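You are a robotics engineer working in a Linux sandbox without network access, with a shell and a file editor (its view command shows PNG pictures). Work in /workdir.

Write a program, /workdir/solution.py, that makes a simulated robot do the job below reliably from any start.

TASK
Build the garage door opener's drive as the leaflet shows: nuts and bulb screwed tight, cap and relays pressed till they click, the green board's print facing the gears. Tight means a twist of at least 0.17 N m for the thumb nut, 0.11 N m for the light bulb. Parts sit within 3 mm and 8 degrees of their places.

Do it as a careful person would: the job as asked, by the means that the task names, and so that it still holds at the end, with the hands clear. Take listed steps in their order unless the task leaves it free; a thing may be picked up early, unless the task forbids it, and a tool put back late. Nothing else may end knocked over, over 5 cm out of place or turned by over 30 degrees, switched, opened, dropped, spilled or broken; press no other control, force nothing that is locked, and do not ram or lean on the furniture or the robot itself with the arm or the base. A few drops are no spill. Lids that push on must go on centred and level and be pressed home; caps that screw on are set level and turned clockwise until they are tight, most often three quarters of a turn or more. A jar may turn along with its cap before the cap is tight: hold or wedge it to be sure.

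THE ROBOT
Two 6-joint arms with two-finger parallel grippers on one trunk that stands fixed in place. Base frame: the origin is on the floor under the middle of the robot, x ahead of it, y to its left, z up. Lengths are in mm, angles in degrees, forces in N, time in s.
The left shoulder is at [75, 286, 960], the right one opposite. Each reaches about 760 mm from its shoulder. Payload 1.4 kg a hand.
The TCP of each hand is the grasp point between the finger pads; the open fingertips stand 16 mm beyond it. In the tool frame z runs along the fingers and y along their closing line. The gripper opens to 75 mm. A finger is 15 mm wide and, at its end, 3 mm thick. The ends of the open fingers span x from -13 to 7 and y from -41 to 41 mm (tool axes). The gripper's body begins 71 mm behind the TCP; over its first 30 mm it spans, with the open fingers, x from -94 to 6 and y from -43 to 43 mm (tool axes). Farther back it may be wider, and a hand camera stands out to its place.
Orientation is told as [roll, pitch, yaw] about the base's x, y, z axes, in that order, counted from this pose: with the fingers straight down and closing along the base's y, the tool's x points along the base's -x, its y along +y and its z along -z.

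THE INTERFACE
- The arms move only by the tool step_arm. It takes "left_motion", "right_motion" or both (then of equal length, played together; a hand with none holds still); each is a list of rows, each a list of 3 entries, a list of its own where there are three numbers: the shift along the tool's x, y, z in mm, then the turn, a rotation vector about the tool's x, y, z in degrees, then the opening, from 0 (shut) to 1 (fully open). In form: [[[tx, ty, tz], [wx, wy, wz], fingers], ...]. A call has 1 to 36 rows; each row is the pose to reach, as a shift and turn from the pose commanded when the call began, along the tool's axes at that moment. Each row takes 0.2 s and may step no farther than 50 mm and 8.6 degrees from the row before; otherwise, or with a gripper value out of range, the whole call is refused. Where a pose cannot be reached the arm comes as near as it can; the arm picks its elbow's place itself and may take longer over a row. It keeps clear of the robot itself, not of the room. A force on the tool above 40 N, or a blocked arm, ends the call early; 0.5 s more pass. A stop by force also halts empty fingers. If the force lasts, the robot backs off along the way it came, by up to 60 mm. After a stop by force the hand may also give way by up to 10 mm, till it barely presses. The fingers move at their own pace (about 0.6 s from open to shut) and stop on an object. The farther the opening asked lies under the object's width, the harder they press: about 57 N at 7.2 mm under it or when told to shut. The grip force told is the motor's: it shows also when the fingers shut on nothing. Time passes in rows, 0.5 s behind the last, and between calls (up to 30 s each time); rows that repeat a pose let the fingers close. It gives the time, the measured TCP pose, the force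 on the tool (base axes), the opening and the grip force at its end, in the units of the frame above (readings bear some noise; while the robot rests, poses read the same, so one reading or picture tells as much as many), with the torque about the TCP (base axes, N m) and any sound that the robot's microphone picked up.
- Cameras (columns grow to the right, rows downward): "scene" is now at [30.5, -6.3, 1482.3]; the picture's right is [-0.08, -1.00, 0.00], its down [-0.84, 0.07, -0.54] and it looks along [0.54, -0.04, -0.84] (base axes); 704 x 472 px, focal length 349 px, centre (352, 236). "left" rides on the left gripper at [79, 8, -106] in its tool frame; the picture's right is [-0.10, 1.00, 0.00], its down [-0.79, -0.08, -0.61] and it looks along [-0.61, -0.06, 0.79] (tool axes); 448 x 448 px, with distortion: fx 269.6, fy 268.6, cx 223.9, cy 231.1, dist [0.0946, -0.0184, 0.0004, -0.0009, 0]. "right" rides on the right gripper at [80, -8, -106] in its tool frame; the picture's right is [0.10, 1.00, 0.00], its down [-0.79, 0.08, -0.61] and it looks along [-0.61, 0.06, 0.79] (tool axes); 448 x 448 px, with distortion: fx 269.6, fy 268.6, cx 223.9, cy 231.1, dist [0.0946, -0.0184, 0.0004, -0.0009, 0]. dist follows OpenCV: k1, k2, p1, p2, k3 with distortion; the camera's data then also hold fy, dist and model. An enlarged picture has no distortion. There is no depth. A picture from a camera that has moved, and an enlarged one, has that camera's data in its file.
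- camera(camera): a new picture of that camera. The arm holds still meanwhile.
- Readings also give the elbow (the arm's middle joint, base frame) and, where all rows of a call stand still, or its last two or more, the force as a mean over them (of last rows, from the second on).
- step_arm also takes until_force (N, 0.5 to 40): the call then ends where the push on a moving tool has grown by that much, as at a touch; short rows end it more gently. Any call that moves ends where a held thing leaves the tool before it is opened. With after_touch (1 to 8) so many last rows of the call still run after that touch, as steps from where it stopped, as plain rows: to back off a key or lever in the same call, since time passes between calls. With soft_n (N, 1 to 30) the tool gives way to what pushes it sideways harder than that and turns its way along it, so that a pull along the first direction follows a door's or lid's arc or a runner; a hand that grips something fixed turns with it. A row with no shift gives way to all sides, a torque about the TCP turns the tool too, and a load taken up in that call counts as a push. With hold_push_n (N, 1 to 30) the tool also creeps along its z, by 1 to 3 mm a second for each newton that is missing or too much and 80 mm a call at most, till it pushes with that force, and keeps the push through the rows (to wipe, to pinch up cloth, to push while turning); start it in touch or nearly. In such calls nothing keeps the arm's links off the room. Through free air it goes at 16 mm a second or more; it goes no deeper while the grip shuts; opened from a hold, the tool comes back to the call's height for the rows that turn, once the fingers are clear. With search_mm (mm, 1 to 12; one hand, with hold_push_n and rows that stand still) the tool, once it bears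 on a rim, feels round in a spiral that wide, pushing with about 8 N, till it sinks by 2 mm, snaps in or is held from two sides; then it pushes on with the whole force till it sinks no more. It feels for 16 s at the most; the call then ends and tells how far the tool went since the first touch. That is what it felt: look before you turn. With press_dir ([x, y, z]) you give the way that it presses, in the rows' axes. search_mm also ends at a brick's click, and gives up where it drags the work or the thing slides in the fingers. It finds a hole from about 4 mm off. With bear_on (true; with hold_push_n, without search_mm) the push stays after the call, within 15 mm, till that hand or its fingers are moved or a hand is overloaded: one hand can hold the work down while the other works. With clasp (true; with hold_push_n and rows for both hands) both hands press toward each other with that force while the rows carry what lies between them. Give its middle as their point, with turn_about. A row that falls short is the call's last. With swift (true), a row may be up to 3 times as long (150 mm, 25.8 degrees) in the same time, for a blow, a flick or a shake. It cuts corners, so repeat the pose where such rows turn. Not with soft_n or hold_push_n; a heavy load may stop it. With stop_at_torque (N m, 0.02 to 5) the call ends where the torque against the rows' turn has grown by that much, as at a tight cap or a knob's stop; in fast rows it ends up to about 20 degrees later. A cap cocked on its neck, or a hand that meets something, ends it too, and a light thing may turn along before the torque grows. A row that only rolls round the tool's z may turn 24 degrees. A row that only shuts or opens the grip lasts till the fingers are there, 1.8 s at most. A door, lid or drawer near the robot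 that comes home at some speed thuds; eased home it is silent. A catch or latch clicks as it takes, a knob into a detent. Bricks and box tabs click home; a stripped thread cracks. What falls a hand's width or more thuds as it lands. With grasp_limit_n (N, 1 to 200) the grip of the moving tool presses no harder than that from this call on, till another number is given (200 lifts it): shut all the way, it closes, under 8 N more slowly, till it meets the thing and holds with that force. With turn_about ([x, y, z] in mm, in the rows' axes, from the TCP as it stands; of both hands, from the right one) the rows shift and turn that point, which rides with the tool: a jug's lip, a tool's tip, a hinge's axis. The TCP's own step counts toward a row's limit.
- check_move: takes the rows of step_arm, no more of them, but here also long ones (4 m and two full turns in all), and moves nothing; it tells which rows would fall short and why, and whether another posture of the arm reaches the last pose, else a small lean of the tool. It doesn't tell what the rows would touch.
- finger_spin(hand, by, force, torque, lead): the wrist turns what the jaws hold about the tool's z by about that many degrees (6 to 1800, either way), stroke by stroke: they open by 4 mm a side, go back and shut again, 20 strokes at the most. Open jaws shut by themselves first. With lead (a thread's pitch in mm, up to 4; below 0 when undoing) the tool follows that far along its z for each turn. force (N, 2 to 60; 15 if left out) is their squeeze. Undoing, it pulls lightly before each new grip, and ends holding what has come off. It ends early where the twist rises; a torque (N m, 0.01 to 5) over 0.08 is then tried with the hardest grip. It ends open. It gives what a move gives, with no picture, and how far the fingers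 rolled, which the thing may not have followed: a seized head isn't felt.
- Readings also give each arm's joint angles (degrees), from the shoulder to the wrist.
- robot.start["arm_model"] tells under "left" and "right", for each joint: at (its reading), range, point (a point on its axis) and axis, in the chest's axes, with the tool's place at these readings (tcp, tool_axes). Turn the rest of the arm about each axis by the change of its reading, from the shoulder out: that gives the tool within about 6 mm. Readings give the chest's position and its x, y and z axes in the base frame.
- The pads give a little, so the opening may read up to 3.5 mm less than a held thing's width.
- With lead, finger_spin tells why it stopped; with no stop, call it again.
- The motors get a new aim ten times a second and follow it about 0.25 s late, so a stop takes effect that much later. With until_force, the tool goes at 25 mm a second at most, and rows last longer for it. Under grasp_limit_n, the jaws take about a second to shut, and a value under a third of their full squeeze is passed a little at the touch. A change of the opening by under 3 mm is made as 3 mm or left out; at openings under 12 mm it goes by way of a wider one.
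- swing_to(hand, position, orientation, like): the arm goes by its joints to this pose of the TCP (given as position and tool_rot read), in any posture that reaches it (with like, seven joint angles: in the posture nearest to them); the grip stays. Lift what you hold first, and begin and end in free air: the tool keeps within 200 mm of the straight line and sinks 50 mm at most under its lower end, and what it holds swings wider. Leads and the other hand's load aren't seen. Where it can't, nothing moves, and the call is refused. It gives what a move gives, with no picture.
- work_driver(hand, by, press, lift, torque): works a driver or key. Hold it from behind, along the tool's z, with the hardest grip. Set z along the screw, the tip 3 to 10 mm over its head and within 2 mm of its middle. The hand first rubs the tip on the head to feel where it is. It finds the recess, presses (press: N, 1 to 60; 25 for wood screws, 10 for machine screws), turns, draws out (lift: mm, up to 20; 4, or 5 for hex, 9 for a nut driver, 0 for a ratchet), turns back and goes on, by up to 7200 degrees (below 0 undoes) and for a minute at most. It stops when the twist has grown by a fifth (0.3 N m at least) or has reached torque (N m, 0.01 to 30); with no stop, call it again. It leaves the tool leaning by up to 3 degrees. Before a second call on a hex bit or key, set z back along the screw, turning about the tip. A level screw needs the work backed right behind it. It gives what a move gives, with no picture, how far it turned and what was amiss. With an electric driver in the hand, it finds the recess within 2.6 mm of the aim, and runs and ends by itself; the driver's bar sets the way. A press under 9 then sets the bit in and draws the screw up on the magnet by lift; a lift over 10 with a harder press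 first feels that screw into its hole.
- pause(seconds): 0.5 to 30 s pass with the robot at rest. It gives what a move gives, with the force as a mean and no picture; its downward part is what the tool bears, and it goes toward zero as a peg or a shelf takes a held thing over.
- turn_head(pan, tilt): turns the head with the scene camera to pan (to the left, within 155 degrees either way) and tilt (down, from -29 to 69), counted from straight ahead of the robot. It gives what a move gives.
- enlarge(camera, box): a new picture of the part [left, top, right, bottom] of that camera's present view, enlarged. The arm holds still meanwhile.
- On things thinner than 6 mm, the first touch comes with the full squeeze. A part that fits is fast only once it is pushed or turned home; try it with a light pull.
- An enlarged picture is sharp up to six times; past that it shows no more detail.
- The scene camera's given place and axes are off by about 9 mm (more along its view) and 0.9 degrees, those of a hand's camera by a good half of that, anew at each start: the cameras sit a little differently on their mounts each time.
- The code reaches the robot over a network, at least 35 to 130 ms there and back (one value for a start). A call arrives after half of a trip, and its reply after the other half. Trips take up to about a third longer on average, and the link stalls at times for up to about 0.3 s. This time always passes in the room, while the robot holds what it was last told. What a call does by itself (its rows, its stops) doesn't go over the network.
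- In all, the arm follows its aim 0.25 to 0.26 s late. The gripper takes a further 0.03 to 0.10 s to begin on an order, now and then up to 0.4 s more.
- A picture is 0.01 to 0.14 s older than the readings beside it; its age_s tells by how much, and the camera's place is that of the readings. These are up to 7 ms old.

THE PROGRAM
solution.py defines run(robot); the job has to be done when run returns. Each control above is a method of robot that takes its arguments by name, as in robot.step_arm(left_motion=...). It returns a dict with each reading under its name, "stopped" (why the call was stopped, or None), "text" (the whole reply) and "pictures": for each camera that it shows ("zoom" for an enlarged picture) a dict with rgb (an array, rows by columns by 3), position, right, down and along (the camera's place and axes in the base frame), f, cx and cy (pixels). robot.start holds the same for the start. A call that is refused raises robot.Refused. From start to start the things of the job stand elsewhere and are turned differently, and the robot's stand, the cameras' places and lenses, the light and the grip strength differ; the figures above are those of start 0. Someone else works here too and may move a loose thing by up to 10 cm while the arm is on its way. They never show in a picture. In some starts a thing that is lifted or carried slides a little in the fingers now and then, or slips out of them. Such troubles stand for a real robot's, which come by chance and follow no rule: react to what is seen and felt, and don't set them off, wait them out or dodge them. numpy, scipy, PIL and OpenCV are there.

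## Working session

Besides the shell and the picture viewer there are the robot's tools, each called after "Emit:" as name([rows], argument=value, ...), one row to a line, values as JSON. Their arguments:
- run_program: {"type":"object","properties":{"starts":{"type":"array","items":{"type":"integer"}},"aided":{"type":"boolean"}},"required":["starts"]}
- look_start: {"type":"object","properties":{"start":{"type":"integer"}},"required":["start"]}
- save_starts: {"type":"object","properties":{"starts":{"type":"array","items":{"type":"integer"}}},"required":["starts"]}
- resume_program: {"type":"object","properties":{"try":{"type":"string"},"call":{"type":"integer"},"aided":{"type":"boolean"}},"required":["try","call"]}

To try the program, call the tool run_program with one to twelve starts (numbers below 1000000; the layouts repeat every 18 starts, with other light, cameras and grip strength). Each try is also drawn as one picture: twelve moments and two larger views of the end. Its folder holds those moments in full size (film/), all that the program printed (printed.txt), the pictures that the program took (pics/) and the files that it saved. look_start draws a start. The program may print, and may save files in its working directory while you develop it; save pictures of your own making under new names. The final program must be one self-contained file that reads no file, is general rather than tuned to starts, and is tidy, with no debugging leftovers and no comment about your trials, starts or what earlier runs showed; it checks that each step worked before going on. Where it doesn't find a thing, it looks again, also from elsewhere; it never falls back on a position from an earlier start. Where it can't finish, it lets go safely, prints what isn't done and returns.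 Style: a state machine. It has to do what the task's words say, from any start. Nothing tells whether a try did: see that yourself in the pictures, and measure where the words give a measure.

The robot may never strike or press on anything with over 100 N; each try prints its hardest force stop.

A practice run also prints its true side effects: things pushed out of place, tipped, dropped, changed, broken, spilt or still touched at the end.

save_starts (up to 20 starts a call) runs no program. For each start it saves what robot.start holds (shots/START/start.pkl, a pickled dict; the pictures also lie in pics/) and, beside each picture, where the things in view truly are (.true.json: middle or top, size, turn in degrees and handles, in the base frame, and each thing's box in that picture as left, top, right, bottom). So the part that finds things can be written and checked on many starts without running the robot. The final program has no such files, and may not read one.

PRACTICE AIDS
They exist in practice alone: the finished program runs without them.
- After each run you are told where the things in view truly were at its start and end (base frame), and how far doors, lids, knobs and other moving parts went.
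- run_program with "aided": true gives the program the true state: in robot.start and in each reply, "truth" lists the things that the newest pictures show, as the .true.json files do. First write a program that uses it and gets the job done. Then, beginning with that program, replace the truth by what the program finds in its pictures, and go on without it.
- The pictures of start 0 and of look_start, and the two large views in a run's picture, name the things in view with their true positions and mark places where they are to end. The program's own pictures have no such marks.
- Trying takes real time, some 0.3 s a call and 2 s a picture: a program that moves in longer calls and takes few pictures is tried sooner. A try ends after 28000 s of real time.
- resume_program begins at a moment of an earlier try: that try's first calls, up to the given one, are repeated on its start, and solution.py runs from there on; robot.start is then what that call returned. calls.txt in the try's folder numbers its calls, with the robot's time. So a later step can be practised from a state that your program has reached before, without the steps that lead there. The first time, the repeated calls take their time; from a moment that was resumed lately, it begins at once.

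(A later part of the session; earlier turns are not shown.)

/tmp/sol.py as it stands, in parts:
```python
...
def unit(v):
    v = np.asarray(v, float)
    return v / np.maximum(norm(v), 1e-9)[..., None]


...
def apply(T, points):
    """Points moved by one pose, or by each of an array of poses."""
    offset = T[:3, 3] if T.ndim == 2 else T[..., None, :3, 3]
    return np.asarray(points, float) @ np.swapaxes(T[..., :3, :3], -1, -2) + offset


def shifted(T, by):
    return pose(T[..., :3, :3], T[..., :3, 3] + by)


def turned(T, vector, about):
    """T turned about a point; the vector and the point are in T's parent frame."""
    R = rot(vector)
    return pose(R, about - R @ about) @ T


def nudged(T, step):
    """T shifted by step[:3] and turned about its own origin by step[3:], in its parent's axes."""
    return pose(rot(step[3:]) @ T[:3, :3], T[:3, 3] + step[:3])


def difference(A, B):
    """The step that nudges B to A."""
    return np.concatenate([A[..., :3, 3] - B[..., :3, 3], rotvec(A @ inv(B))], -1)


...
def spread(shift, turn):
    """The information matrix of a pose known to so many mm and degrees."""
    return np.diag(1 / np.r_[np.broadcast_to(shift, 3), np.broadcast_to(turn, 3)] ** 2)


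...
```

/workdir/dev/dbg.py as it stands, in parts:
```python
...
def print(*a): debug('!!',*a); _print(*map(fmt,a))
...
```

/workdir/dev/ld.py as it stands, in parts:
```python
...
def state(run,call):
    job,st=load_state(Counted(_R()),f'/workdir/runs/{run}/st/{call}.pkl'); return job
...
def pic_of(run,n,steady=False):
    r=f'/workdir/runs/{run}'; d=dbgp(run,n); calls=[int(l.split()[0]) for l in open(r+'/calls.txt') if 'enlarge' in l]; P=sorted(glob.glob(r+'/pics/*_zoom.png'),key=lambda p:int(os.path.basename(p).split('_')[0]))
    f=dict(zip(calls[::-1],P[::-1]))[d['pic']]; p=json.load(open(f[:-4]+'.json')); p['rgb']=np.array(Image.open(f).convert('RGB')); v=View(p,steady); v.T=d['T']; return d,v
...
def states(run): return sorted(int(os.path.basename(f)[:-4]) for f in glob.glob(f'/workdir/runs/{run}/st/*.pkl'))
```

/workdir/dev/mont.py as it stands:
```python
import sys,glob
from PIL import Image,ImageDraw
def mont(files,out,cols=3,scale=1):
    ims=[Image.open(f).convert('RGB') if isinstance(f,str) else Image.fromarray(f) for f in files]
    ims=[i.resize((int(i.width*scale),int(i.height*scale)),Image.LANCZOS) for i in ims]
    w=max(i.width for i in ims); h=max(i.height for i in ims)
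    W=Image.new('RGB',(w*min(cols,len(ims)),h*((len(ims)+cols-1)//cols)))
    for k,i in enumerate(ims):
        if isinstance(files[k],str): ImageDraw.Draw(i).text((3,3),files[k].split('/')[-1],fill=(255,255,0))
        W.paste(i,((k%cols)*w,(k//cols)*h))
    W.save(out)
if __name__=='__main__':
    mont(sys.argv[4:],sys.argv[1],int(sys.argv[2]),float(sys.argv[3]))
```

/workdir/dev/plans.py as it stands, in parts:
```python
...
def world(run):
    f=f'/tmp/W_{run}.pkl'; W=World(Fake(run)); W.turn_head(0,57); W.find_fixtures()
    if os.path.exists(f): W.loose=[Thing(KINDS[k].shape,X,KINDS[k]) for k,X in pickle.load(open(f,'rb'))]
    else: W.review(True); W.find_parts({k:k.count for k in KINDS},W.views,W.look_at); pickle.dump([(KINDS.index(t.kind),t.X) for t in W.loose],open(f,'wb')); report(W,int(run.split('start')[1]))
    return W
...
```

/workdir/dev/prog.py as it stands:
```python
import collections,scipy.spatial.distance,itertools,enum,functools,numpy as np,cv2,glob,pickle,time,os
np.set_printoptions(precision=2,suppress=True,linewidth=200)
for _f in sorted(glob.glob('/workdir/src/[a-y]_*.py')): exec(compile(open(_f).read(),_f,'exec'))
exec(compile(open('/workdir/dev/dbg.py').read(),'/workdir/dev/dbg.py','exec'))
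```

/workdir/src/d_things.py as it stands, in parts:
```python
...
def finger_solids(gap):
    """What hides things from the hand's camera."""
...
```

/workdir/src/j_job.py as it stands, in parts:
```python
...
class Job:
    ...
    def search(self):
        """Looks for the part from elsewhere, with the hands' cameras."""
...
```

```bash
cd /workdir; cat src/c_vision.py; cat dev/ld.py; cat dev/dbg.py
```

```text
# ---------------------------------------------------------------------------------------------
# Vision: shapes are matched to the edges in pictures
# ---------------------------------------------------------------------------------------------
CHANNELS = np.array([[0.33, 0.34, 0.33], [0.7, -0.7, 0], [0.3, 0.3, -0.6]], np.float32)


class View:
    """A picture without distortion, the camera's pose T, the pixels that are free to be used, and the hue that the
    bench's wood has in this camera."""

    def __init__(self, picture, steady=True, wood=None):
        self.rgb, self.steady, self.wood = np.asarray(picture['rgb']), steady, wood
        self.f, self.centre = picture['f'], np.array([picture['cx'], picture['cy']]) - 0.5
        along = unit(picture['along'])
        right = unit(cross(picture['down'], along))
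        self.T = pose(np.c_[right, cross(along, right), along], picture['position'])
        self.soft = cv2.GaussianBlur(cv2.transform(self.rgb.astype(np.float32), CHANNELS), (0, 0), 0.7)
        self.free = np.ones(self.rgb.shape[:2], np.uint8)
        self.glare = cv2.erode(np.uint8(self.rgb.min(2) > 244), np.ones((5, 5), np.uint8))
        self.fields = {}

    def project(self, points):
        local = (points - self.T[:3, 3]) @ self.T[:3, :3]
        return local[..., :2] / np.maximum(local[..., 2:], 1) * self.f + self.centre

    def ray(self, uv):
        uv = (np.asarray(uv, float) - self.centre) / self.f
        return unit(np.concatenate([uv, np.ones_like(uv[..., :1])], -1) @ self.T[:3, :3].T)

    def on_level(self, uv, z):
        ray = self.ray(uv)
        return self.T[:3, 3] + ray * ((z - self.T[2, 3]) / np.minimum(ray[..., 2:], -0.05))

    def shows(self, uv, border=3):
        inside = np.all((uv > border) & (uv < np.array(self.free.shape[::-1]) - 1 - border), 1)
        inside[inside] = self.free[uv[inside, 1].astype(int), uv[inside, 0].astype(int)] > 0
        return inside

    def scale(self, point):
        """Pixels for each millimetre at that point."""
        return self.f / max((point - self.T[:3, 3]) @ self.T[:3, 2], 20)

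    def scale_on_level(self, z):
        return self.scale(self.on_level(self.pixels()[self.free > 0].mean(0), z))

    def sample(self, image, points):
        """An image of this view's size, read where a grid of points shows."""
        uv = self.project(points).astype(np.float32)
        return cv2.remap(image, uv[..., 0], uv[..., 1], cv2.INTER_LINEAR)

    def pixels(self):
        return np.dstack(np.indices(self.free.shape)[::-1])

    def silhouette(self, shape, X, grow=0):
        mask = np.zeros_like(self.free)
        for points in shape.hulls():
            corners = np.rint(self.project(apply(X, points)).clip(-9999, 9999)).astype(np.int32)
            cv2.fillConvexPoly(mask, cv2.convexHull(corners), 1)
        return cv2.dilate(mask, np.ones((2 * grow + 1, 2 * grow + 1), np.uint8))

    def tones(self):
        """Logarithms of red over green, of green over blue, and of the brightness."""
        r, g, b = np.moveaxis(np.log(cv2.GaussianBlur(self.rgb.astype(np.float32), (0, 0), 0.8) + 8), 2, 0)
        return np.dstack([r - g, g - b, (r + g + b) / 3])

    def colours(self):
        """Masks of the parts' colours, judged against the wood's."""
        tones = self.tones()
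        a, b, light = np.moveaxis(tones - np.float32([*self.wood, np.percentile(tones[..., 2], 70)]), 2, 0)
        yellow = (b - 1.8 * a > 0.33) & (a > -0.25) & (b > 0.05)
        red, green, blue = a - b > 0.55, (a < -0.3) & (b > -0.15), b < -0.55
        grey = (b < -0.14) & ~(red | green | blue)
        return dict(yellow=yellow, red=red, green=green, blue=blue, light=grey & (light > -0.65),
                    dark=grey & (light < -0.6), orange=(a + b > 0.3 - 0.25 * light) & (b > 0.12) & ~yellow)

    def edge_field(self, blur):
        """Edge directions as doubled angles, so that parallel edges add up and crossing ones cancel."""
        if blur not in self.fields:
            gx, gy = (cv2.Sobel(self.soft, cv2.CV_32F, *order, scale=1 / 8) for order in ((1, 0), (0, 1)))
            xx, yy, xy = (gx * gx).sum(2), (gy * gy).sum(2), (gx * gy).sum(2)
            faint = (0.035 * (self.soft[..., 0] + 40)) ** 2
            field = np.dstack([xx - yy, 2 * xy]) * (self.free / (xx + yy + faint))[..., None]
            self.fields[blur] = cv2.GaussianBlur(field, (0, 0), blur) * np.float32(np.sqrt(1 + blur ** 2 / 1.5))
        return self.fields[blur]

    def edges_across(self, uv, normal, reach):
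        """The offsets and strengths of the four best edges along each normal."""
        steps = np.arange(-reach - 2, reach + 3, dtype=np.float32)
        strip = 0
        for side in (-1.3, 0, 1.3):
            x = uv[:, :1] + steps * normal[:, :1] + side * normal[:, 1:]
            y = uv[:, 1:] + steps * normal[:, 1:] - side * normal[:, :1]
            strip = strip + cv2.remap(self.soft, x.astype(np.float32), y.astype(np.float32), cv2.INTER_LINEAR,
                                      borderMode=cv2.BORDER_REPLICATE) / 3
        slope = np.sqrt(np.sum((strip[:, 2:] - strip[:, :-2]) ** 2, 2)) / 2
        before, here, after = slope[:, :-2], slope[:, 1:-1], slope[:, 2:]
        offset = steps[2:-2] + 0.5 * (after - before) / np.maximum(2 * here - before - after, 1e-6)
        faint = 0.03 * (strip[:, 2:-2, 0] + 40)
        strength = np.where((here > before) & (here >= after), here ** 2 / (here ** 2 + faint ** 2), 0)
        best = np.argsort(-strength * (1 + here / 500), 1)[:, :4]
        return np.clip(np.take_along_axis(offset, best, 1), -99, 99), np.take_along_axis(strength, best, 1)


def seen_edges(shape, X, view, others=(), most=900):
    """Which samples of the shape's outline the view shows, with their pixels, normals and weights."""
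    eye = apply(inv(X), view.T[:3, 3])
    rows = shape.outline(eye)
    points = apply(X, rows[:, :3])
    uv = view.project(points)
    keep = np.flatnonzero(view.shows(uv) & (rows[:, 6] > 0) & ((points - view.T[:3, 3]) @ view.T[:3, 2] > 20))
    if len(keep) > 2 * most:
        keep = keep[(np.arange(2 * most) * 0.6180339 % 1 * len(keep)).astype(int)]
    keep = keep[~shape.hides(rows[keep, :3], eye)]
    for other, T in others:
        back = inv(T)
        keep = keep[~other.hides(apply(back, points[keep]), apply(back, view.T[:3, 3]), 0.3)]
    tangent = unit(view.project(points[keep] + 0.1 * rows[keep, 3:6] @ X[:3, :3].T) - uv[keep])
    return keep, uv[keep], tangent[:, ::-1] * (1, -1), rows[keep, 6]


def best_shift(view, uv, normal, weight, reach, blur=2.0):
    """The shift in pixels that lays these edge samples best on the picture's edges, and its score."""
    if len(uv) < 10:
        return np.zeros(2), 0.0
    low = np.floor(uv.min(0)).astype(int)
    at = np.rint(uv).astype(int) - low
    stencil = np.zeros((at[:, 1].max() + 1, at[:, 0].max() + 1, 2), np.float32)
    np.add.at(stencil, (at[:, 1], at[:, 0]), weight[:, None] * np.c_[
        normal[:, 0] ** 2 - normal[:, 1] ** 2, 2 * normal[:, 0] * normal[:, 1]])
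    field = cv2.copyMakeBorder(view.edge_field(blur), *[reach] * 4, cv2.BORDER_CONSTANT)
    field = field[low[1]:low[1] + stencil.shape[0] + 2 * reach, low[0]:low[0] + stencil.shape[1] + 2 * reach]
    scores = cv2.matchTemplate(field, stencil, cv2.TM_CCORR) / weight.sum()
    _, score, _, where = cv2.minMaxLoc(scores)
    return np.array(where, float) - reach, score


class Match:
    """A fitted pose X, the share of the outline that was found, and the fit's information matrix."""

    def __init__(self, X, score=0.0, count=0, information=np.zeros((6, 6))):
        self.X, self.score, self.count, self.information = X, score, count, information

    @property
    def evidence(self):
        """Of two poses of one shape in one view, the likelier explains more edges."""
        return (self.score - 0.25) * self.count ** 0.5


def pick_edges(offsets, strengths, moved, width):
    """Each sample's miss to its likeliest edge, and how far that edge is to be trusted."""
    miss = offsets - moved[:, None]
    likely = strengths * np.exp(-0.5 * (miss / width) ** 2)
    best = np.argmax(likely, 1)[:, None]
    return np.take_along_axis(miss, best, 1)[:, 0], np.take_along_axis(likely, best, 1)[:, 0]


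def fit(shape, X, views, prior, stiffness, reaches=(10, 5, 3), others=()):
    """Refines the pose X of a shape in one or more views, held toward a prior pose."""
    match = Match(X)
    for reach in reaches:
        slopes, offsets, strengths, weights = [], [], [], []
        for view in views:
            keep, uv, normal, weight = seen_edges(shape, X, view, others)
            if len(keep) < 6:
                continue
            points = apply(X, shape.outline(apply(inv(X), view.T[:3, 3]))[keep, :3])
            local = (points - view.T[:3, 3]) @ view.T[:3, :3]
            pull = np.c_[normal, -np.sum(normal * local[:, :2], 1) / local[:, 2]] * (view.f / local[:, 2:])
            pull = pull @ view.T[:3, :3].T
            slopes.append(np.c_[pull, cross(points - X[:3, 3], pull) * DEG])
            found = view.edges_across(uv, normal, reach)
            dazzled = view.glare[uv[:, 1].astype(int), uv[:, 0].astype(int)]
            offsets.append(found[0]), strengths.append(found[1]), weights.append(weight * (1 - 0.85 * dazzled))
        if not slopes:
            return match
        J, offsets, strengths, weights = map(np.concatenate, (slopes, offsets, strengths, weights))
        share = min(1.0, 60 * len(slopes) / weights.sum())
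        step, back = np.zeros(6), difference(prior, X)
        for width in np.array([0.6, 0.5, 0.4, 0.3, 0.25, 0.25]) * reach:
            miss, trust = pick_edges(offsets, strengths, J @ step, width)
            w = trust * weights * share / (0.6 * width) ** 2
            information = J.T @ (J * w[:, None])
            step += np.linalg.solve(information + stiffness, J.T @ (w * miss) + stiffness @ (back - step))
        X = nudged(X, step)
        trust = pick_edges(offsets, strengths, J @ step, 1.2)[1]
        match = Match(X, trust @ weights / weights.sum(), weights.sum(), information)
    return match


def roughly(shape, poses, view, reach, others=(), turning=False):
    """Scores and poses, the best first, after moving each by up to reach pixels onto the picture's edges.
    They slide along the bench in the scene camera, and else shift or turn across the line of sight."""
    tried = []
    for X in poses:
        _, uv, normal, weight = seen_edges(shape, X, view, others, 900 if len(poses) < 6 else 250)
        shift, score = best_shift(view, uv, normal, weight, int(reach))
        if score > 0:
            ends = uv.mean(0) + [0 * shift, shift]
            if view.steady:
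                X = shifted(X, np.subtract(*view.on_level(ends[::-1], X[2, 3])))
            elif turning:
                X = turned(X, arc(*view.ray(ends)), view.T[:3, 3])
            else:
                X = shifted(X, view.T[:3, :2] @ shift / view.scale(X[:3, 3]))
            tried.append((score, X))
    return sorted(tried, key=lambda entry: -entry[0])


def search(shape, poses, view, stiffness, reach, others=(), best=3, turning=False, reaches=(10, 7, 5, 3)):
    """Fits, the best first, of a shape that lies in about one of these poses."""
    matches = [fit(shape, X, [view], X, stiffness, reaches, others)
               for _, X in roughly(shape, poses, view, reach, others, turning)[:best]]
    return sorted(matches, key=lambda match: -match.score) or [Match(poses[0])]


def polished(shape, match, view, stiffness, shifts, others=()):
    """The best of the fits that start from a match and from these shifts of it."""
    starts = [shifted(match.X, shift) for shift in shifts]
    return max([match] + [fit(shape, X, [view], X, stiffness, (5, 4, 3), others) for X in starts], key=lambda m: m.score)


def peaks(mask, size, count):
    """The pixels around which most of a mask lies, for things of about this size."""
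    density = cv2.GaussianBlur(mask.astype(np.float32), (0, 0), size / 3)
    found = []
    for _ in range(count):
        _, most, _, where = cv2.minMaxLoc(density)
        if most < 0.12:
            break
        found.append((most, np.array(where, float)))
        cv2.circle(density, where, int(size), 0, -1)
    return found


def line_contrast(view, middle, along, across):
    """How sharply a thin line or step shows within a millimetre of this stretch."""
    image, best = np.log(view.rgb.astype(np.float32) + 8), 0.0
    a, b = (grid[..., None] for grid in np.meshgrid(np.arange(-2, 2.01, 0.1), np.linspace(-1, 1, 100)))
    for skew in np.linspace(-0.06, 0.06, 5) * norm(along):
        red, green, _ = view.sample(image, middle + b * along + (a + skew * b) * across).mean(0).T
        profile = np.c_[(red + green) / 2, 2 * (red - green)]
        best = max(best, norm(profile[7:-7] - (profile[4:-10] + profile[10:-4]) / 2).max())
    return best
import os,sys
os.makedirs('/tmp/w',exist_ok=True); sys.path.insert(0,'/workdir/dev'); os.chdir('/tmp/w')
from prog import *
from mont import mont
class _R:
    start=None; Refused=RuntimeError
def state(run,call):
    job,st=load_state(Counted(_R()),f'/workdir/runs/{run}/st/{call}.pkl'); return job
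def dbgp(run,n): return pickle.load(open(f'/workdir/runs/{run}/dbg/{n:03d}.pkl','rb'))
import builtins,json
from PIL import Image
def pic_of(run,n,steady=False):
    r=f'/workdir/runs/{run}'; d=dbgp(run,n); calls=[int(l.split()[0]) for l in open(r+'/calls.txt') if 'enlarge' in l]; P=sorted(glob.glob(r+'/pics/*_zoom.png'),key=lambda p:int(os.path.basename(p).split('_')[0]))
    f=dict(zip(calls[::-1],P[::-1]))[d['pic']]; p=json.load(open(f[:-4]+'.json')); p['rgb']=np.array(Image.open(f).convert('RGB')); v=View(p,steady); v.T=d['T']; return d,v
def crop(v,P,mm,size=350,gamma=1.0,items=()):
    uv=v.project(P[None])[0]; r=mm*v.scale(P); k=size/(2*r)
    M=np.array([[k,0,-(uv[0]-r)*k],[0,k,-(uv[1]-r)*k]]); im=np.uint8(255*(cv2.warpAffine(v.rgb,M,(size,size),flags=cv2.INTER_CUBIC)/255)**gamma)
    for sh,X in items:
        for u in seen_edges(sh,X,v,most=5000)[1]: cv2.circle(im,tuple(np.rint((M@np.r_[u,1])*8).astype(int)),6,(255,0,255),-1,cv2.LINE_AA,3)
    return im
def sheet(ims,cols,f='/tmp/m.png'):
    ims=list(ims)+[0*ims[0]]*(-len(ims)%cols); cv2.imwrite(f,np.vstack([np.hstack(ims[i:i+cols]) for i in range(0,len(ims),cols)])[...,::-1])
def label(im,t): cv2.putText(im,t,(3,14),0,.45,(255,255,0),1); return im
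print=builtins.print
RUNS={0: '014_start18', 1: '014_start19', 2: '014_start20', 3: '017_start21', 4: '017_start22', 5: '017_start23', 6: '014_start24', 7: '017_start25', 8: '017_start26', 9: '014_start27', 10: '014_start28', 11: '017_start29', 12: '014_start30', 13: '017_start31', 14: '017_start32', 15: '014_start33', 16: '017_start34', 17: '017_start35'}
def states(run): return sorted(int(os.path.basename(f)[:-4]) for f in glob.glob(f'/workdir/runs/{run}/st/*.pkl'))
# debugging hooks (development only)
_log=open('log.txt','a',buffering=1); _n=[0]; _print=print; _job=[None]
def fmt(x):
    if isinstance(x,np.ndarray): return '['+' '.join(f'{a:.1f}' if abs(x).max()>1.001 else f'{a:.2f}' for a in x.ravel())+']'
    return f'{x:.2f}' if isinstance(x,(float,np.floating)) else str(x)
def debug(*a): _log.write('   '+' '.join(map(fmt,a))+'\n')
def print(*a): debug('!!',*a); _print(*map(fmt,a))
T0=time.time(); LIMIT=[1800]
class Late(Exception): pass
def debug_state(job,state):
    if time.time()-T0>LIMIT[0]: raise Late()
    _job[0]=job; _log.write(f"{state.name} {job.step.name if job.step else ''} t={max(h.reply['clock'] for h in job.hands):.0f} call={getattr(job.world.robot,'n',0)} cpu={time.process_time():.0f}\n")
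    if state.name in('NEXT','INSPECT','CARRY','SCREW'): save_state(job,state)
def overlay(view,shape,X,others=()):
    im=view.rgb.copy(); _,uv,n,w=seen_edges(shape,X,view,others,most=3000)
    for u in uv: cv2.circle(im,tuple(np.rint(u*8).astype(int)),5,(255,0,255),-1,cv2.LINE_AA,3)
    return im
def snap(tag,view,im,data):
    _n[0]+=1; os.makedirs('dbg',exist_ok=True); cv2.putText(im,f'{_n[0]} {tag}',(3,14),0,.5,(0,255,255),1,cv2.LINE_AA)
    cv2.imwrite(f'dbg/{_n[0]:03d}.jpg',im[...,::-1]); pickle.dump(dict(tag=tag,pic=getattr(_job[0].world.robot,'npic',0),T=view.T,**data),open(f'dbg/{_n[0]:03d}.pkl','wb')); return _n[0]
def debug_sight(hand,kind,view,match,X):
    n=snap(f'{kind.name} {match.score:.2f}',view,overlay(view,kind.shape,match.X,hand.in_the_way()),dict(kind=kind.name,X=match.X,X0=X,tool=hand.tool,gap=hand.gap,score=match.score,held=hand.held is not None))
    debug(f'#{n} sight',hand.side[0],match.score,int(match.count),apply(match.X,kind.middle)-apply(X,kind.middle),'turn',round(float(angle(match.X[:3,2],X[:3,2])),1))
def debug_bearings(hand,view,match,d):
    n=snap(f'chassis {match.score:.2f}',view,overlay(view,CHASSIS,match.X,hand.in_the_way()),dict(X=match.X,q=hand.q,tool=hand.tool,gap=hand.gap))
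    debug(f'#{n} bearings',hand.side[0],match.score,int(match.count),d)
def debug_watch(hand,kind,view,match,X,others):
    n=snap(f'watch {match.score:.2f}',view,overlay(view,kind.shape,match.X,others),dict(kind=kind.name,X=match.X,X0=X,tool=hand.tool,gap=hand.gap))
    debug(f'#{n} watch',hand.side[0],match.score,int(match.count),difference(match.X,X))
class Counted:
    def __init__(s,robot,n=0): s.r=robot; s.n=n; s.npic=0; s.start=robot.start; s.Refused=robot.Refused
    def __getattr__(s,k):
        f=getattr(s.r,k)
        def g(**a):
            s.n+=1; r=f(**a)
            if k in('enlarge','camera'): s.npic=s.n
            extra=[l for l in r['text'].splitlines() if not l.startswith(('clock','left','right','chest','head pan'))] if k in('step_arm','swing_to','finger_spin','pause') else []
            extra=[l for l in extra if not l.startswith('stops so far')]
            if extra: debug('TEXT',' / '.join(extra)[:300])
            return r
        return g
class _P(pickle.Pickler):
    def persistent_id(s,o):
        if isinstance(o,Counted): return 'robot'
        if isinstance(o,Kind): return ('k',KINDS.index(o))
        if isinstance(o,Step): return ('s',STEPS.index(o))
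        if isinstance(o,Plan): return 'plan'
        if isinstance(o,Shape):
            for i,k in enumerate(KINDS):
                if k.shape is o: return ('h',i)
            if o is CHASSIS: return 'chassis'
def save_state(job,state):
    os.makedirs('st',exist_ok=True)
    cam=job.world.camera; cam.fields={}; cam.soft=None
    with open(f'st/{job.world.robot.n}.pkl','wb') as f: _P(f).dump(({k:v for k,v in job.__dict__.items() if not callable(v)},state.name))
def load_state(robot,path):
    class U(pickle.Unpickler):
        def persistent_load(s,p):
            if p=='robot': return robot
            if p=='plan': return None
            if p=='chassis': return CHASSIS
            return {'k':lambda i:KINDS[i],'s':lambda i:STEPS[i],'h':lambda i:KINDS[i].shape}[p[0]](p[1])
    d,state=U(open(path,'rb')).load(); job=Job.__new__(Job); job.__dict__.update(d); robot.n=int(os.path.basename(path)[:-4])
    job.__dict__.setdefault('turned',0.0)
    for v in job.world.views: v.wood=job.world.wood
    for h in job.hands:
        e=h.calibration.errors
        if len(e)==15: h.calibration.errors=np.r_[e[:9],0,0,e[9:]]
    if job.step: job.plan=Plan(job.world,job.hands,job.step)
    return job,State[state]
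def debug_found(kind,found):
    m=max([f[0] for f in found],default=0)
    if m<.85 or getattr(_job[0],'step',None): debug('found',kind.name,np.array([f[0] for f in found]+[0]),*([max(found,key=lambda f:f[0])[1][:3,3]] if found else []))
def debug_follow(hand,q):
    if abs(hand.q-q).max()>1: debug('lag',hand.side[0],hand.q-q)
def dev_run(robot,only=None,resume=None,skip=True,limit=1800,troubles=2):
    "runs the job; a failed step is skipped so that later ones get tried"
    global print
    LIMIT[0]=limit; Job.TROUBLES_PER_STEP=troubles; R=Counted(robot); out=[]; print=lambda *a:(debug('!!',*a),out.append(' '.join(map(fmt,a))))
    if resume: job,state=load_state(R,resume)
    else: job,state=Job(R),State.SURVEY
    _job[0]=job; nxt=job.next; failed=[]
    def next_():
        while only and job.todo and not only(job.todo[0]):
            st=job.todo.pop(0); job.skipped=getattr(job,'skipped',[])+[st]
        return nxt()
    job.next=next_; job.missing=lambda:collections.Counter(s.kind for s in job.todo+getattr(job,'skipped',[]))-collections.Counter(t.kind for t in job.world.loose)
    try:
        while True:
            job.run(state)
            if not(skip and job.todo and job.step): break
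            failed.append(job.todo.pop(0).name); state=State.NEXT
            if STEPS.index(job.step)<8: job.todo=[s for s in job.todo if STEPS.index(s)>11]
    except Late: debug('LATE'); _print('late at',job.step.name)
    except Exception:
        import traceback; debug(traceback.format_exc()); _print(traceback.format_exc()[-500:])
    _print('failed:',failed,'troubles:',len([o for o in out if ': ' in o and 'not done' not in o]))
def debug_search(world,view,kind):
    im=view.rgb.copy(); im[view.free==0]//=3
    for t in world.loose:
        if t.kind is kind:
            for u in seen_edges(t.shape,t.X,view,most=3000)[1]: cv2.circle(im,tuple(np.rint(u*8).astype(int)),5,(255,0,255),-1,cv2.LINE_AA,3)
    n=snap(f'search {kind.name}',view,im,dict(kind=kind.name,wood=view.wood)); debug(f'#{n} search',view.wood,world.wood,[t.middle.round() for t in world.loose if t.kind is kind])
```

```bash
cd /workdir; cat runs/021_start37/log.txt | cut -c1-200 | head -40; ls runs/021_start37/pics runs/021_start37/dbg; head -40 runs/021_start45/log.txt | cut -c1-200
```

```text
SURVEY  t=0 call=0 cpu=1
   chassis 0.76 1059.00 [0.12 0.07 -0.21 -0.05 0.02 0.00]
   found thumb nut [0.84 0.38 0.30 0.27 0.31 0.26 0.00] [641.8 -277.3 724.6]
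CALIBRATE  t=2 call=29 cpu=29
   left fingers 0.84 [-0.5 -2.3 0.5 0.1 0.1 0.2]
   #1 bearings l 0.33 1039 [14.2 10.8 9.9 -6.0 -4.0 -4.3]
   #2 bearings l 0.33 1022 [14.4 10.7 9.8 -6.0 -3.9 -4.2]
   #3 bearings l 0.38 1022 [30.5 -0.7 2.9 -3.3 -0.1 -2.0]
   #4 bearings l 0.35 1005 [23.3 -5.2 -1.5 -1.6 -3.5 -1.5]
   #5 bearings l 0.39 1046 [21.6 -1.2 2.5 0.5 -1.1 3.4]
   #6 bearings l 0.40 1049 [22.6 -1.8 3.1 0.7 -0.7 3.5]
   #7 bearings l 0.45 311 [9.6 6.9 2.3 -0.3 -1.1 0.4]
   #8 bearings l 0.45 311 [9.6 7.0 2.3 -0.3 -1.1 0.4]
   !! setting up: the left camera finds neither its fingers nor the chassis
FINISH  t=53 call=40 cpu=30
   !! not done: lower bushing, shaft, limit gear, drive gear, first spacer, second spacer, plate, upper bushing, first thumb nut, second thumb nut, sprocket, cap, board, capacitor, first relay, second
runs/021_start37/dbg:
001.jpg
001.pkl
002.jpg
002.pkl
003.jpg
003.pkl
004.jpg
004.pkl
005.jpg
005.pkl
006.jpg
006.pkl
007.jpg
007.pkl
008.jpg
008.pkl

runs/021_start37/pics:
000_left.json
000_left.png
000_right.json
000_right.png
000_scene.json
000_scene.png
004_scene.json
004_scene.png
005_zoom.json
005_zoom.png
006_zoom.json
006_zoom.png
007_zoom.json
007_zoom.png
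008_zoom.json
008_zoom.png
009_zoom.json
009_zoom.png
010_zoom.json
010_zoom.png
011_zoom.json
011_zoom.png
012_zoom.json
012_zoom.png
013_zoom.json
013_zoom.png
014_zoom.json
014_zoom.png
015_zoom.json
015_zoom.png
016_zoom.json
016_zoom.png
017_zoom.json
017_zoom.png
018_zoom.json
018_zoom.png
020_zoom.json
020_zoom.png
021_zoom.json
021_zoom.png
022_zoom.json
022_zoom.png
023_zoom.json
023_zoom.png
024_zoom.json
024_zoom.png
026_zoom.json
026_zoom.png
027_zoom.json
027_zoom.png
028_zoom.json
028_zoom.png
030_zoom.json
030_zoom.png
031_zoom.json
031_zoom.png
033_zoom.json
033_zoom.png
036_zoom.json
036_zoom.png
038_zoom.json
038_zoom.png
041_zoom.json
041_zoom.png
043_zoom.json
043_zoom.png
046_zoom.json
046_zoom.png
SURVEY  t=0 call=0 cpu=1
   chassis 0.71 1091.80 [7.3 2.6 -5.8 0.6 -0.6 -3.0]
CALIBRATE  t=3 call=24 cpu=26
   left fingers 0.87 [-5.9 -2.4 7.7 0.3 -0.0 -0.2]
   #1 bearings l 0.43 954 [-1.1 10.6 8.1 -1.1 -3.3 2.6]
   #2 bearings l 0.43 954 [-1.1 10.6 8.0 -1.1 -3.3 2.6]
   #3 bearings l 0.38 905 [0.3 0.6 1.2 1.3 -5.3 -2.7]
   #4 bearings l 0.39 909 [0.5 0.5 0.6 1.3 -5.4 -2.7]
   #5 bearings l 0.40 875 [12.0 2.3 11.2 2.8 0.1 -0.0]
   #6 bearings l 0.41 876 [12.1 2.6 11.0 2.8 0.1 -0.2]
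   #7 bearings l 0.45 567 [0.1 -1.1 -10.8 5.5 -4.2 1.0]
   right fingers 0.91 [-1.1 6.6 2.7 -0.3 0.4 -0.1]
   #8 bearings r 0.71 1024 [35.3 -3.0 -12.0 1.1 0.2 -1.0]
   lag r [0.0 0.8 -1.1 0.7 -0.1 -0.0]
   #9 bearings r 0.68 1024 [-2.5 0.8 0.5 -0.1 0.0 0.1]
   #10 bearings r 0.73 1039 [-0.3 1.4 -1.7 0.0 0.0 0.1]
   #11 bearings r 0.72 460 [-3.6 2.5 -2.6 0.2 0.5 0.3]
NEXT  t=70 call=46 cpu=28
LOCATE lower bushing t=70 call=46 cpu=29
   chassis 0.71 1091.80 [-0.01 -0.01 -0.00 0.00 -0.00 0.00]
STUDY lower bushing t=70 call=49 cpu=32
   #12 sight l 0.48 250 [8.6 9.4 9.5] turn 42.00
   #13 sight l 0.37 225 [4.0 3.3 -8.9] turn 33.70
   !! lower bushing: the part is not where it seemed to be
RECOVER lower bushing t=84 call=55 cpu=34
LOCATE lower bushing t=84 call=55 cpu=34
   chassis 0.71 1091.80 [-0.00 -0.02 -0.00 0.00 -0.00 -0.00]
   found bushing [1.0 0.0] [449.8 417.7 739.9]
STUDY lower bushing t=88 call=60 cpu=38
   #14 sight l 0.44 238 [-10.7 -9.3 1.7] turn 79.80
   #15 sight l 0.59 212 [-13.7 -6.0 -3.7] turn 133.80
   #16 sight l 0.55 248 [2.5 -1.2 -7.2] turn 64.90
APPROACH lower bushing t=108 call=69 cpu=40
   #17 sight l 0.08 232 [-5.8 -9.3 5.2] turn 7.10
   !! lower bushing: the part is no longer where it was
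RECOVER lower bushing t=131 call=72 cpu=55
LOCATE lower bushing t=131 call=72 cpu=55
   chassis 0.71 1091.80 [-0.00 -0.02 -0.00 0.00 -0.00 -0.00]
STUDY lower bushing t=137 call=76 cpu=59
   #18 sight l 0.50 249 [11.1 10.9 3.4] turn 43.20
```

```bash
cd /workdir/dev; python mont.py /tmp/m.png 4 0.8 ../runs/021_start37/dbg/00{1,3,5,7}.jpg ../runs/021_start45/dbg/00{1,3,5,7}.jpg; cd ../runs; for r in 021_start*; do echo $r $(grep -m5 -E "bearings l|left fingers" $r/log.txt | awk '{print ($2=="fingers")?$3:$4}') / $(grep -m5 -E "bearings r|right fingers" $r/log.txt | awk '{print ($2=="fingers")?$3:$4}'); done; for r in 021_start37 021_start45 021_start41 021_start44; do for s in left right; do python -c "
import json;d=json.load(open('$r/pics/000_$s.json'));print('$r $s',{k:d[k] for k in d if k in('f','fy','cx','cy','dist','model')})"; done; done
```

```text
021_start36 0.83 0.72 0.73 0.72 0.76 / 0.90 0.71 0.74 0.80 0.82
021_start37 0.84 0.33 0.33 0.38 0.35 /
021_start38 0.82 0.79 0.78 0.76 0.67 / 0.93 0.83 0.73 0.77 0.81
021_start39 0.84 0.76 0.76 0.76 0.71 / 0.91 0.82 0.74 0.78 0.81
021_start40 0.87 0.77 0.77 0.76 0.74 / 0.92 0.76 0.71 0.79 0.75
021_start41 0.84 0.75 0.75 0.75 0.68 / 0.92 0.81 0.72 0.78 0.82
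021_start42 0.84 0.71 0.71 0.74 0.65 / 0.93 0.75 0.69 0.74 0.76
021_start43 0.85 0.78 0.79 0.76 0.75 / 0.91 0.47 0.68 0.75 0.72
021_start44 0.87 0.81 0.79 0.79 0.70 / 0.92 0.81 0.69 0.79 0.79
021_start45 0.87 0.43 0.43 0.38 0.39 / 0.91 0.71 0.68 0.73 0.72
021_start37 left {'f': 269.6, 'cx': 223.9, 'cy': 231.1, 'fy': 268.6, 'dist': [0.0946, -0.0184, 0.0004, -0.0009, 0], 'model': 'radial'}
021_start37 right {'f': 269.6, 'cx': 223.9, 'cy': 231.1, 'fy': 268.6, 'dist': [0.0946, -0.0184, 0.0004, -0.0009, 0], 'model': 'radial'}
021_start45 left {'f': 269.6, 'cx': 223.9, 'cy': 231.1, 'fy': 268.6, 'dist': [0.0946, -0.0184, 0.0004, -0.0009, 0], 'model': 'radial'}
021_start45 right {'f': 269.6, 'cx': 223.9, 'cy': 231.1, 'fy': 268.6, 'dist': [0.0946, -0.0184, 0.0004, -0.0009, 0], 'model': 'radial'}
021_start41 left {'f': 269.6, 'cx': 223.9, 'cy': 231.1, 'fy': 268.6, 'dist': [0.0946, -0.0184, 0.0004, -0.0009, 0], 'model': 'radial'}
021_start41 right {'f': 269.6, 'cx': 223.9, 'cy': 231.1, 'fy': 268.6, 'dist': [0.0946, -0.0184, 0.0004, -0.0009, 0], 'model': 'radial'}
021_start44 left {'f': 269.6, 'cx': 223.9, 'cy': 231.1, 'fy': 268.6, 'dist': [0.0946, -0.0184, 0.0004, -0.0009, 0], 'model': 'radial'}
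021_start44 right {'f': 269.6, 'cx': 223.9, 'cy': 231.1, 'fy': 268.6, 'dist': [0.0946, -0.0184, 0.0004, -0.0009, 0], 'model': 'radial'}
```

View /tmp/m.png

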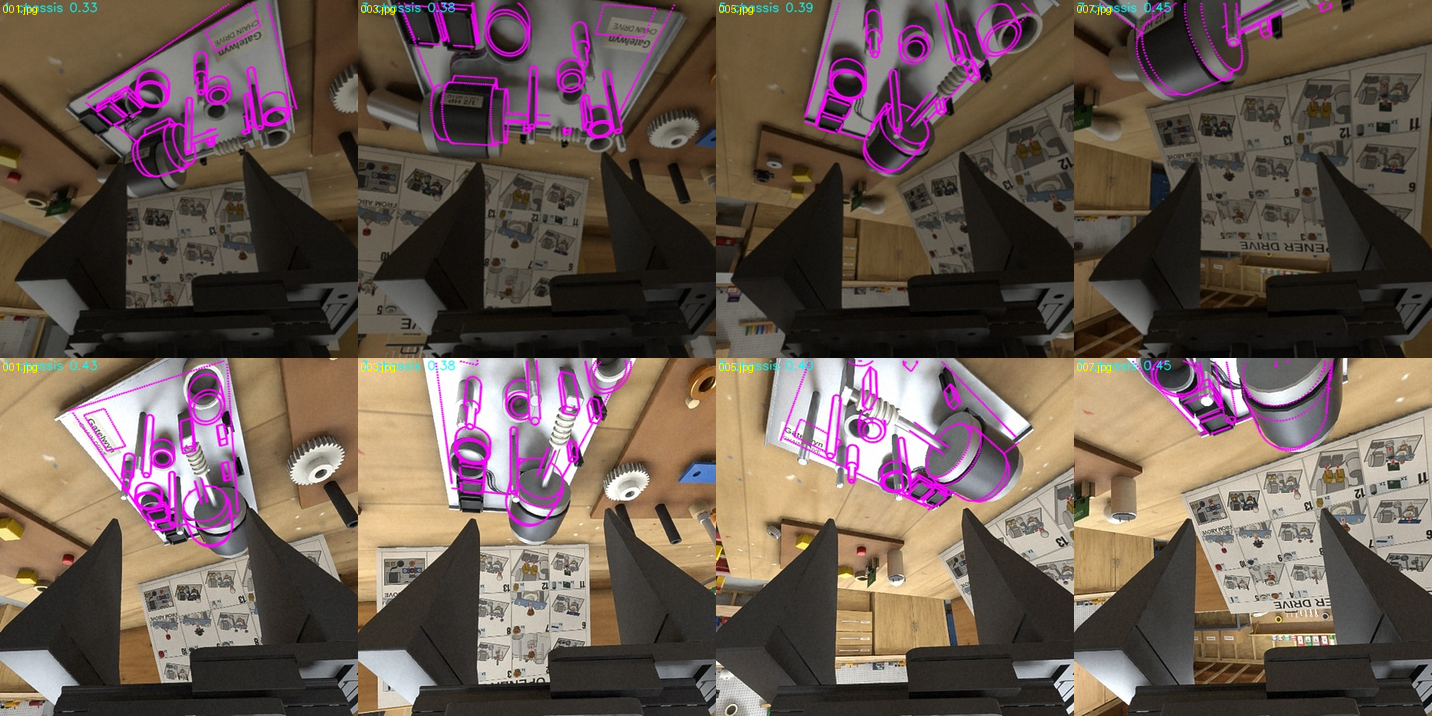

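```bash
cd /workdir/dev; export OMP_NUM_THREADS=1; cat > wide.py <<'E'
from ld import *
def wide(view,chassis,others,doubt=20.):
    eye=view.T[:3,3]; ray=unit(apply(chassis,np.array([0,0,30.]))-eye)
    poses=[turned(shifted(chassis,d*ray),a*ray,eye) for d in (-45,-30,-15,0,15,30,45) for a in (-6,-3,0,3,6)]
    m=search(CHASSIS,poses,view,spread(doubt,doubt/4),80,others,best=5,turning=True)[0]
    m=fit(CHASSIS,m.X,[view],m.X,spread(doubt,doubt/4),(7,5,3,3),others)
    return m
for run,ns in (('021_start37',(1,3,5,7)),('021_start45',(1,3,5,7)),('021_start43',(5,)),('021_start41',(1,5))):
    job=state(run,states(run)[0]) if states(run) else None
    for n in ns:
        d,v=pic_of(run,n)
        # chassis as believed: undo the logged move
        others=[(finger_solids(d['gap']),d['tool'])]
        if job is None:
            l=[l for l in open(f'/workdir/runs/{run}/log.txt') if l.strip().startswith(f'#{n} ')][0]; dd=np.array(l.split('[')[1].split(']')[0].split(),float)
            ch=nudged(d['tool'],dd)@inv(d['tool'])@d['X']
        else: ch=job.world.chassis.X
        t=time.time(); m=wide(v,ch,others)
        print(run,n,round(m.score,2),int(m.count),difference(ch@inv(m.X)@d['tool'],d['tool']),'cam',(ch@inv(m.X)@v.T-v.T)[:3,3],ch[:3,3],round(time.time()-t,1))
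E
python wide.py; sed -n 1,140p ../src/f_world.py
```

```text
021_start37 1 0.75 967 [ 37.75  -4.77 -19.9   -3.03   0.93   1.37] cam [ 37.92  -3.29 -20.55] [523.7  135.82 719.62] 0.6
021_start37 3 0.73 1030 [ 37.82  -3.38 -21.18  -3.19   0.84   1.34] cam [ 39.38  -2.3  -18.16] [523.53 136.19 719.5 ] 0.5
021_start37 5 0.75 1026 [ 36.62  -5.66 -19.52  -2.92   0.95   1.17] cam [ 35.62  -3.87 -23.46] [523.78 136.21 719.55] 0.7
021_start37 7 0.55 274 [ 19.51  -3.23 -25.69  -3.    -6.82   0.49] cam [ 17.71  -3.67 -42.87] [523.75 136.02 719.59] 0.4
021_start45 1 0.82 1001 [ 36.65   0.93 -14.46   1.73   1.46  -5.17] cam [ 41.95   7.18 -10.93] [500.89 163.65 729.02] 0.5
021_start45 3 0.76 986 [ 34.64   2.08 -14.81   2.46   2.91  -5.23] cam [ 35.53   8.88 -10.6 ] [500.89 163.65 729.02] 0.5
021_start45 5 0.78 991 [ 37.56  -4.05 -14.83   1.27   0.2   -5.17] cam [ 45.94  -0.14 -12.61] [500.89 163.65 729.02] 0.5
021_start45 7 0.59 486 [ 19.84  -1.48 -14.98   5.58  -3.55  -1.57] cam [ 19.95   0.03 -18.01] [500.89 163.65 729.02] 0.3
021_start43 5 0.7 988 [ 2.66 20.99  0.42  3.85 -2.01 -3.34] cam [-3.1  22.02 -6.85] [ 495.85 -102.3   737.75] 0.4
021_start41 1 0.75 996 [-7.6  -6.3   0.46 -1.02 -2.76 -0.5 ] cam [-10.25  -4.41  -4.55] [ 513.94 -120.48  738.15] 0.6
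021_start41 5 0.81 990 [-5.75  1.03 -2.18  1.54  0.65 -2.83] cam [-7.22  3.94 -2.32] [ 513.94 -120.48  738.15] 0.7
# ---------------------------------------------------------------------------------------------
# The bench as the scene camera shows it
# ---------------------------------------------------------------------------------------------
GREYS = ('light', 'dark')
ALONG_BENCH = spread((15, 15, 0.02), (0.005, 0.005, 3))
AROUND = np.array([level(bearing) for bearing in range(0, 360, 45)])


class Trouble(Exception):
    """A step did not work out as it should."""


class Thing:
    def __init__(self, shape, X, kind=None):
        self.shape, self.X, self.kind = shape, X, kind
        skin = np.concatenate(list(shape.hulls()))
        self.bounds = np.array([skin.min(0) - 3, skin.max(0) + 3])

    @property
    def middle(self):
        return apply(self.X, self.bounds.mean(0))

    def distance(self, points, beyond):
        """The points' distances, worked out exactly only where they may be under beyond."""
        local = apply(inv(self.X), points)
        found = np.maximum(self.bounds[0] - local, local - self.bounds[1]).max(1)
        near = np.flatnonzero(found < beyond)
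        for batch in np.array_split(near, len(near) // 4000 + 1):
            found[batch] = self.shape.distance(local[batch])
        return found


def levelled(X, z):
    """A pose set upright on the level z."""
    return pose(turns(2, heading(X[:3, 0])), (X[0, 3], X[1, 3], z))


def zoom_box(uv, size):
    """The box of a picture's shape and within it that holds these pixels."""
    width = np.clip((np.ptp(uv, axis=0) / size).max(), 1 / 6, 1) * size
    low = np.clip((uv.min(0) + uv.max(0) - width) / 2, 0, size - width)
    return [int(round(value)) for value in np.r_[low, low + width]]


class World:
    HEAD_POSES = [(0, 57), (8, 52), (-8, 62)]
    BENCH = ((330, -480), (700, 480))
    ZONES = dict(left=((290, -20), (740, 620)), right=((290, -620), (770, 30)))

    def __init__(self, robot):
        self.robot = robot
        self.table = 740.0
        self.chassis = self.leaflet = self.camera = self.wood = None
        self.correction = np.eye(4)
        self.trays, self.holders, self.placed, self.clutter, self.loose = {}, {}, {}, [], []
        self.views, self.changes, self.mistakes = [], [], []

    def fixtures(self):
        things = [self.chassis, self.leaflet, *self.trays.values(), *self.holders.values(), *self.clutter,
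                  *self.placed.values()]
        return [thing for thing in things if thing]

    def things(self, skip=None):
        return [thing for thing in self.fixtures() + self.loose if thing is not skip]

    def seat(self, step):
        return self.chassis.X @ step.seat

    def in_the_way(self, view, point, skip=None):
        """The things that may hide what is around a point, as shapes with poses."""
        line = point - np.outer(np.arange(0, 200, 20), unit(point - view.T[:3, 3]))
        return [(thing.shape, thing.X) for thing in self.things(skip)
                if thing not in [*self.trays.values(), *self.clutter] and thing.distance(line, 0).min() < 60]

    def clearance(self, poses, spheres, skip=None, enough=20):
        """For each pose, how far the spheres that ride on it stay from everything."""
        points = apply(poses, spheres[:, :3]).reshape(-1, 3)
        radii = np.tile(spheres[:, 3], len(poses))
        found = points[:, 2] - self.table
        for thing in self.things(skip):
            found = np.minimum(found, thing.distance(points, radii + enough))
        return (found - radii).reshape(len(poses), len(spheres)).min(1)

    # The scene camera

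    def turn_head(self, pan, tilt):
        self.robot.turn_head(pan=pan, tilt=tilt)
        self.camera = View(self.robot.camera(camera='scene')['pictures']['scene'])
        self.correction = np.eye(4)

    def look(self, points):
        """An enlarged picture that holds these points."""
        uv = self.camera.project(apply(inv(self.correction), points))
        box = zoom_box(uv, np.array(self.camera.free.shape[::-1]))
        view = View(self.robot.enlarge(camera='scene', box=box)['pictures']['zoom'], wood=self.wood)
        view.T = self.correction @ view.T
        return view

    def look_at(self, point, radius):
        return self.look(point + radius * np.r_[np.eye(3), -np.eye(3)])

    def look_over(self, low, high):
        return self.look(np.array(list(itertools.product(*zip(low, high), (self.table, self.table + 90)))))

    # The fixtures

    def find_chassis(self, overview):
        grey = overview.colours()
        ground = overview.on_level(overview.pixels(), self.table + 20)
        grey = (grey['light'] | grey['dark']) & (abs(ground[..., 0] - 490) < 170) & (abs(ground[..., 1]) < 380)
        for _, uv in peaks(grey, 200 * overview.scale(np.array([500, 0, self.table])), 3):
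            at = overview.on_level(uv, self.table + 20) - 20 * EZ
            view = self.look_at(at + 20 * EZ, 165)
            poses = [pose(R, at) for R in turns(2, np.arange(0, 360, 8))]
            match = search(CHASSIS, poses, view, spread(25, (2, 2, 6)), 60 * view.scale(at))[0]
            if match.score > 0.4:
                return self.refit_chassis(match.X, self.look_at_chassis(match.X), spread(15, 3))
        return None

    def look_at_chassis(self, X):
        return self.look(apply(X, list(itertools.product((-135, 135), (-95, 95), (0, 80)))))

    def refit_chassis(self, X, view, stiffness=ALONG_BENCH, others=()):
        others = [*others, *((thing.shape, thing.X) for thing in self.placed.values())]
        match = search(CHASSIS, [X], view, stiffness, 12, others)[0]
        match = fit(CHASSIS, match.X, [view], match.X, stiffness, (5, 3, 3), others)
        debug('chassis', match.score, match.count, difference(match.X, X))
        return match.X if match.score > 0.5 else None

    def follow_chassis(self):
        """Makes sure of where the chassis stands, and moves what is built into it along."""
        X = self.refit_chassis(self.chassis.X, self.look_at_chassis(self.chassis.X))
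        if X is None:
            X = self.find_chassis(self.look_over(*self.BENCH))
            X = X if X is None else self.refit_chassis(levelled(X, self.table), self.look_at_chassis(X))
        if X is None:
            raise Trouble('the chassis is not to be seen')
        move = levelled(X, self.table) @ inv(self.chassis.X)
        if self.moved(X) > 1.5:
            for thing in (self.chassis, *self.placed.values()):
```

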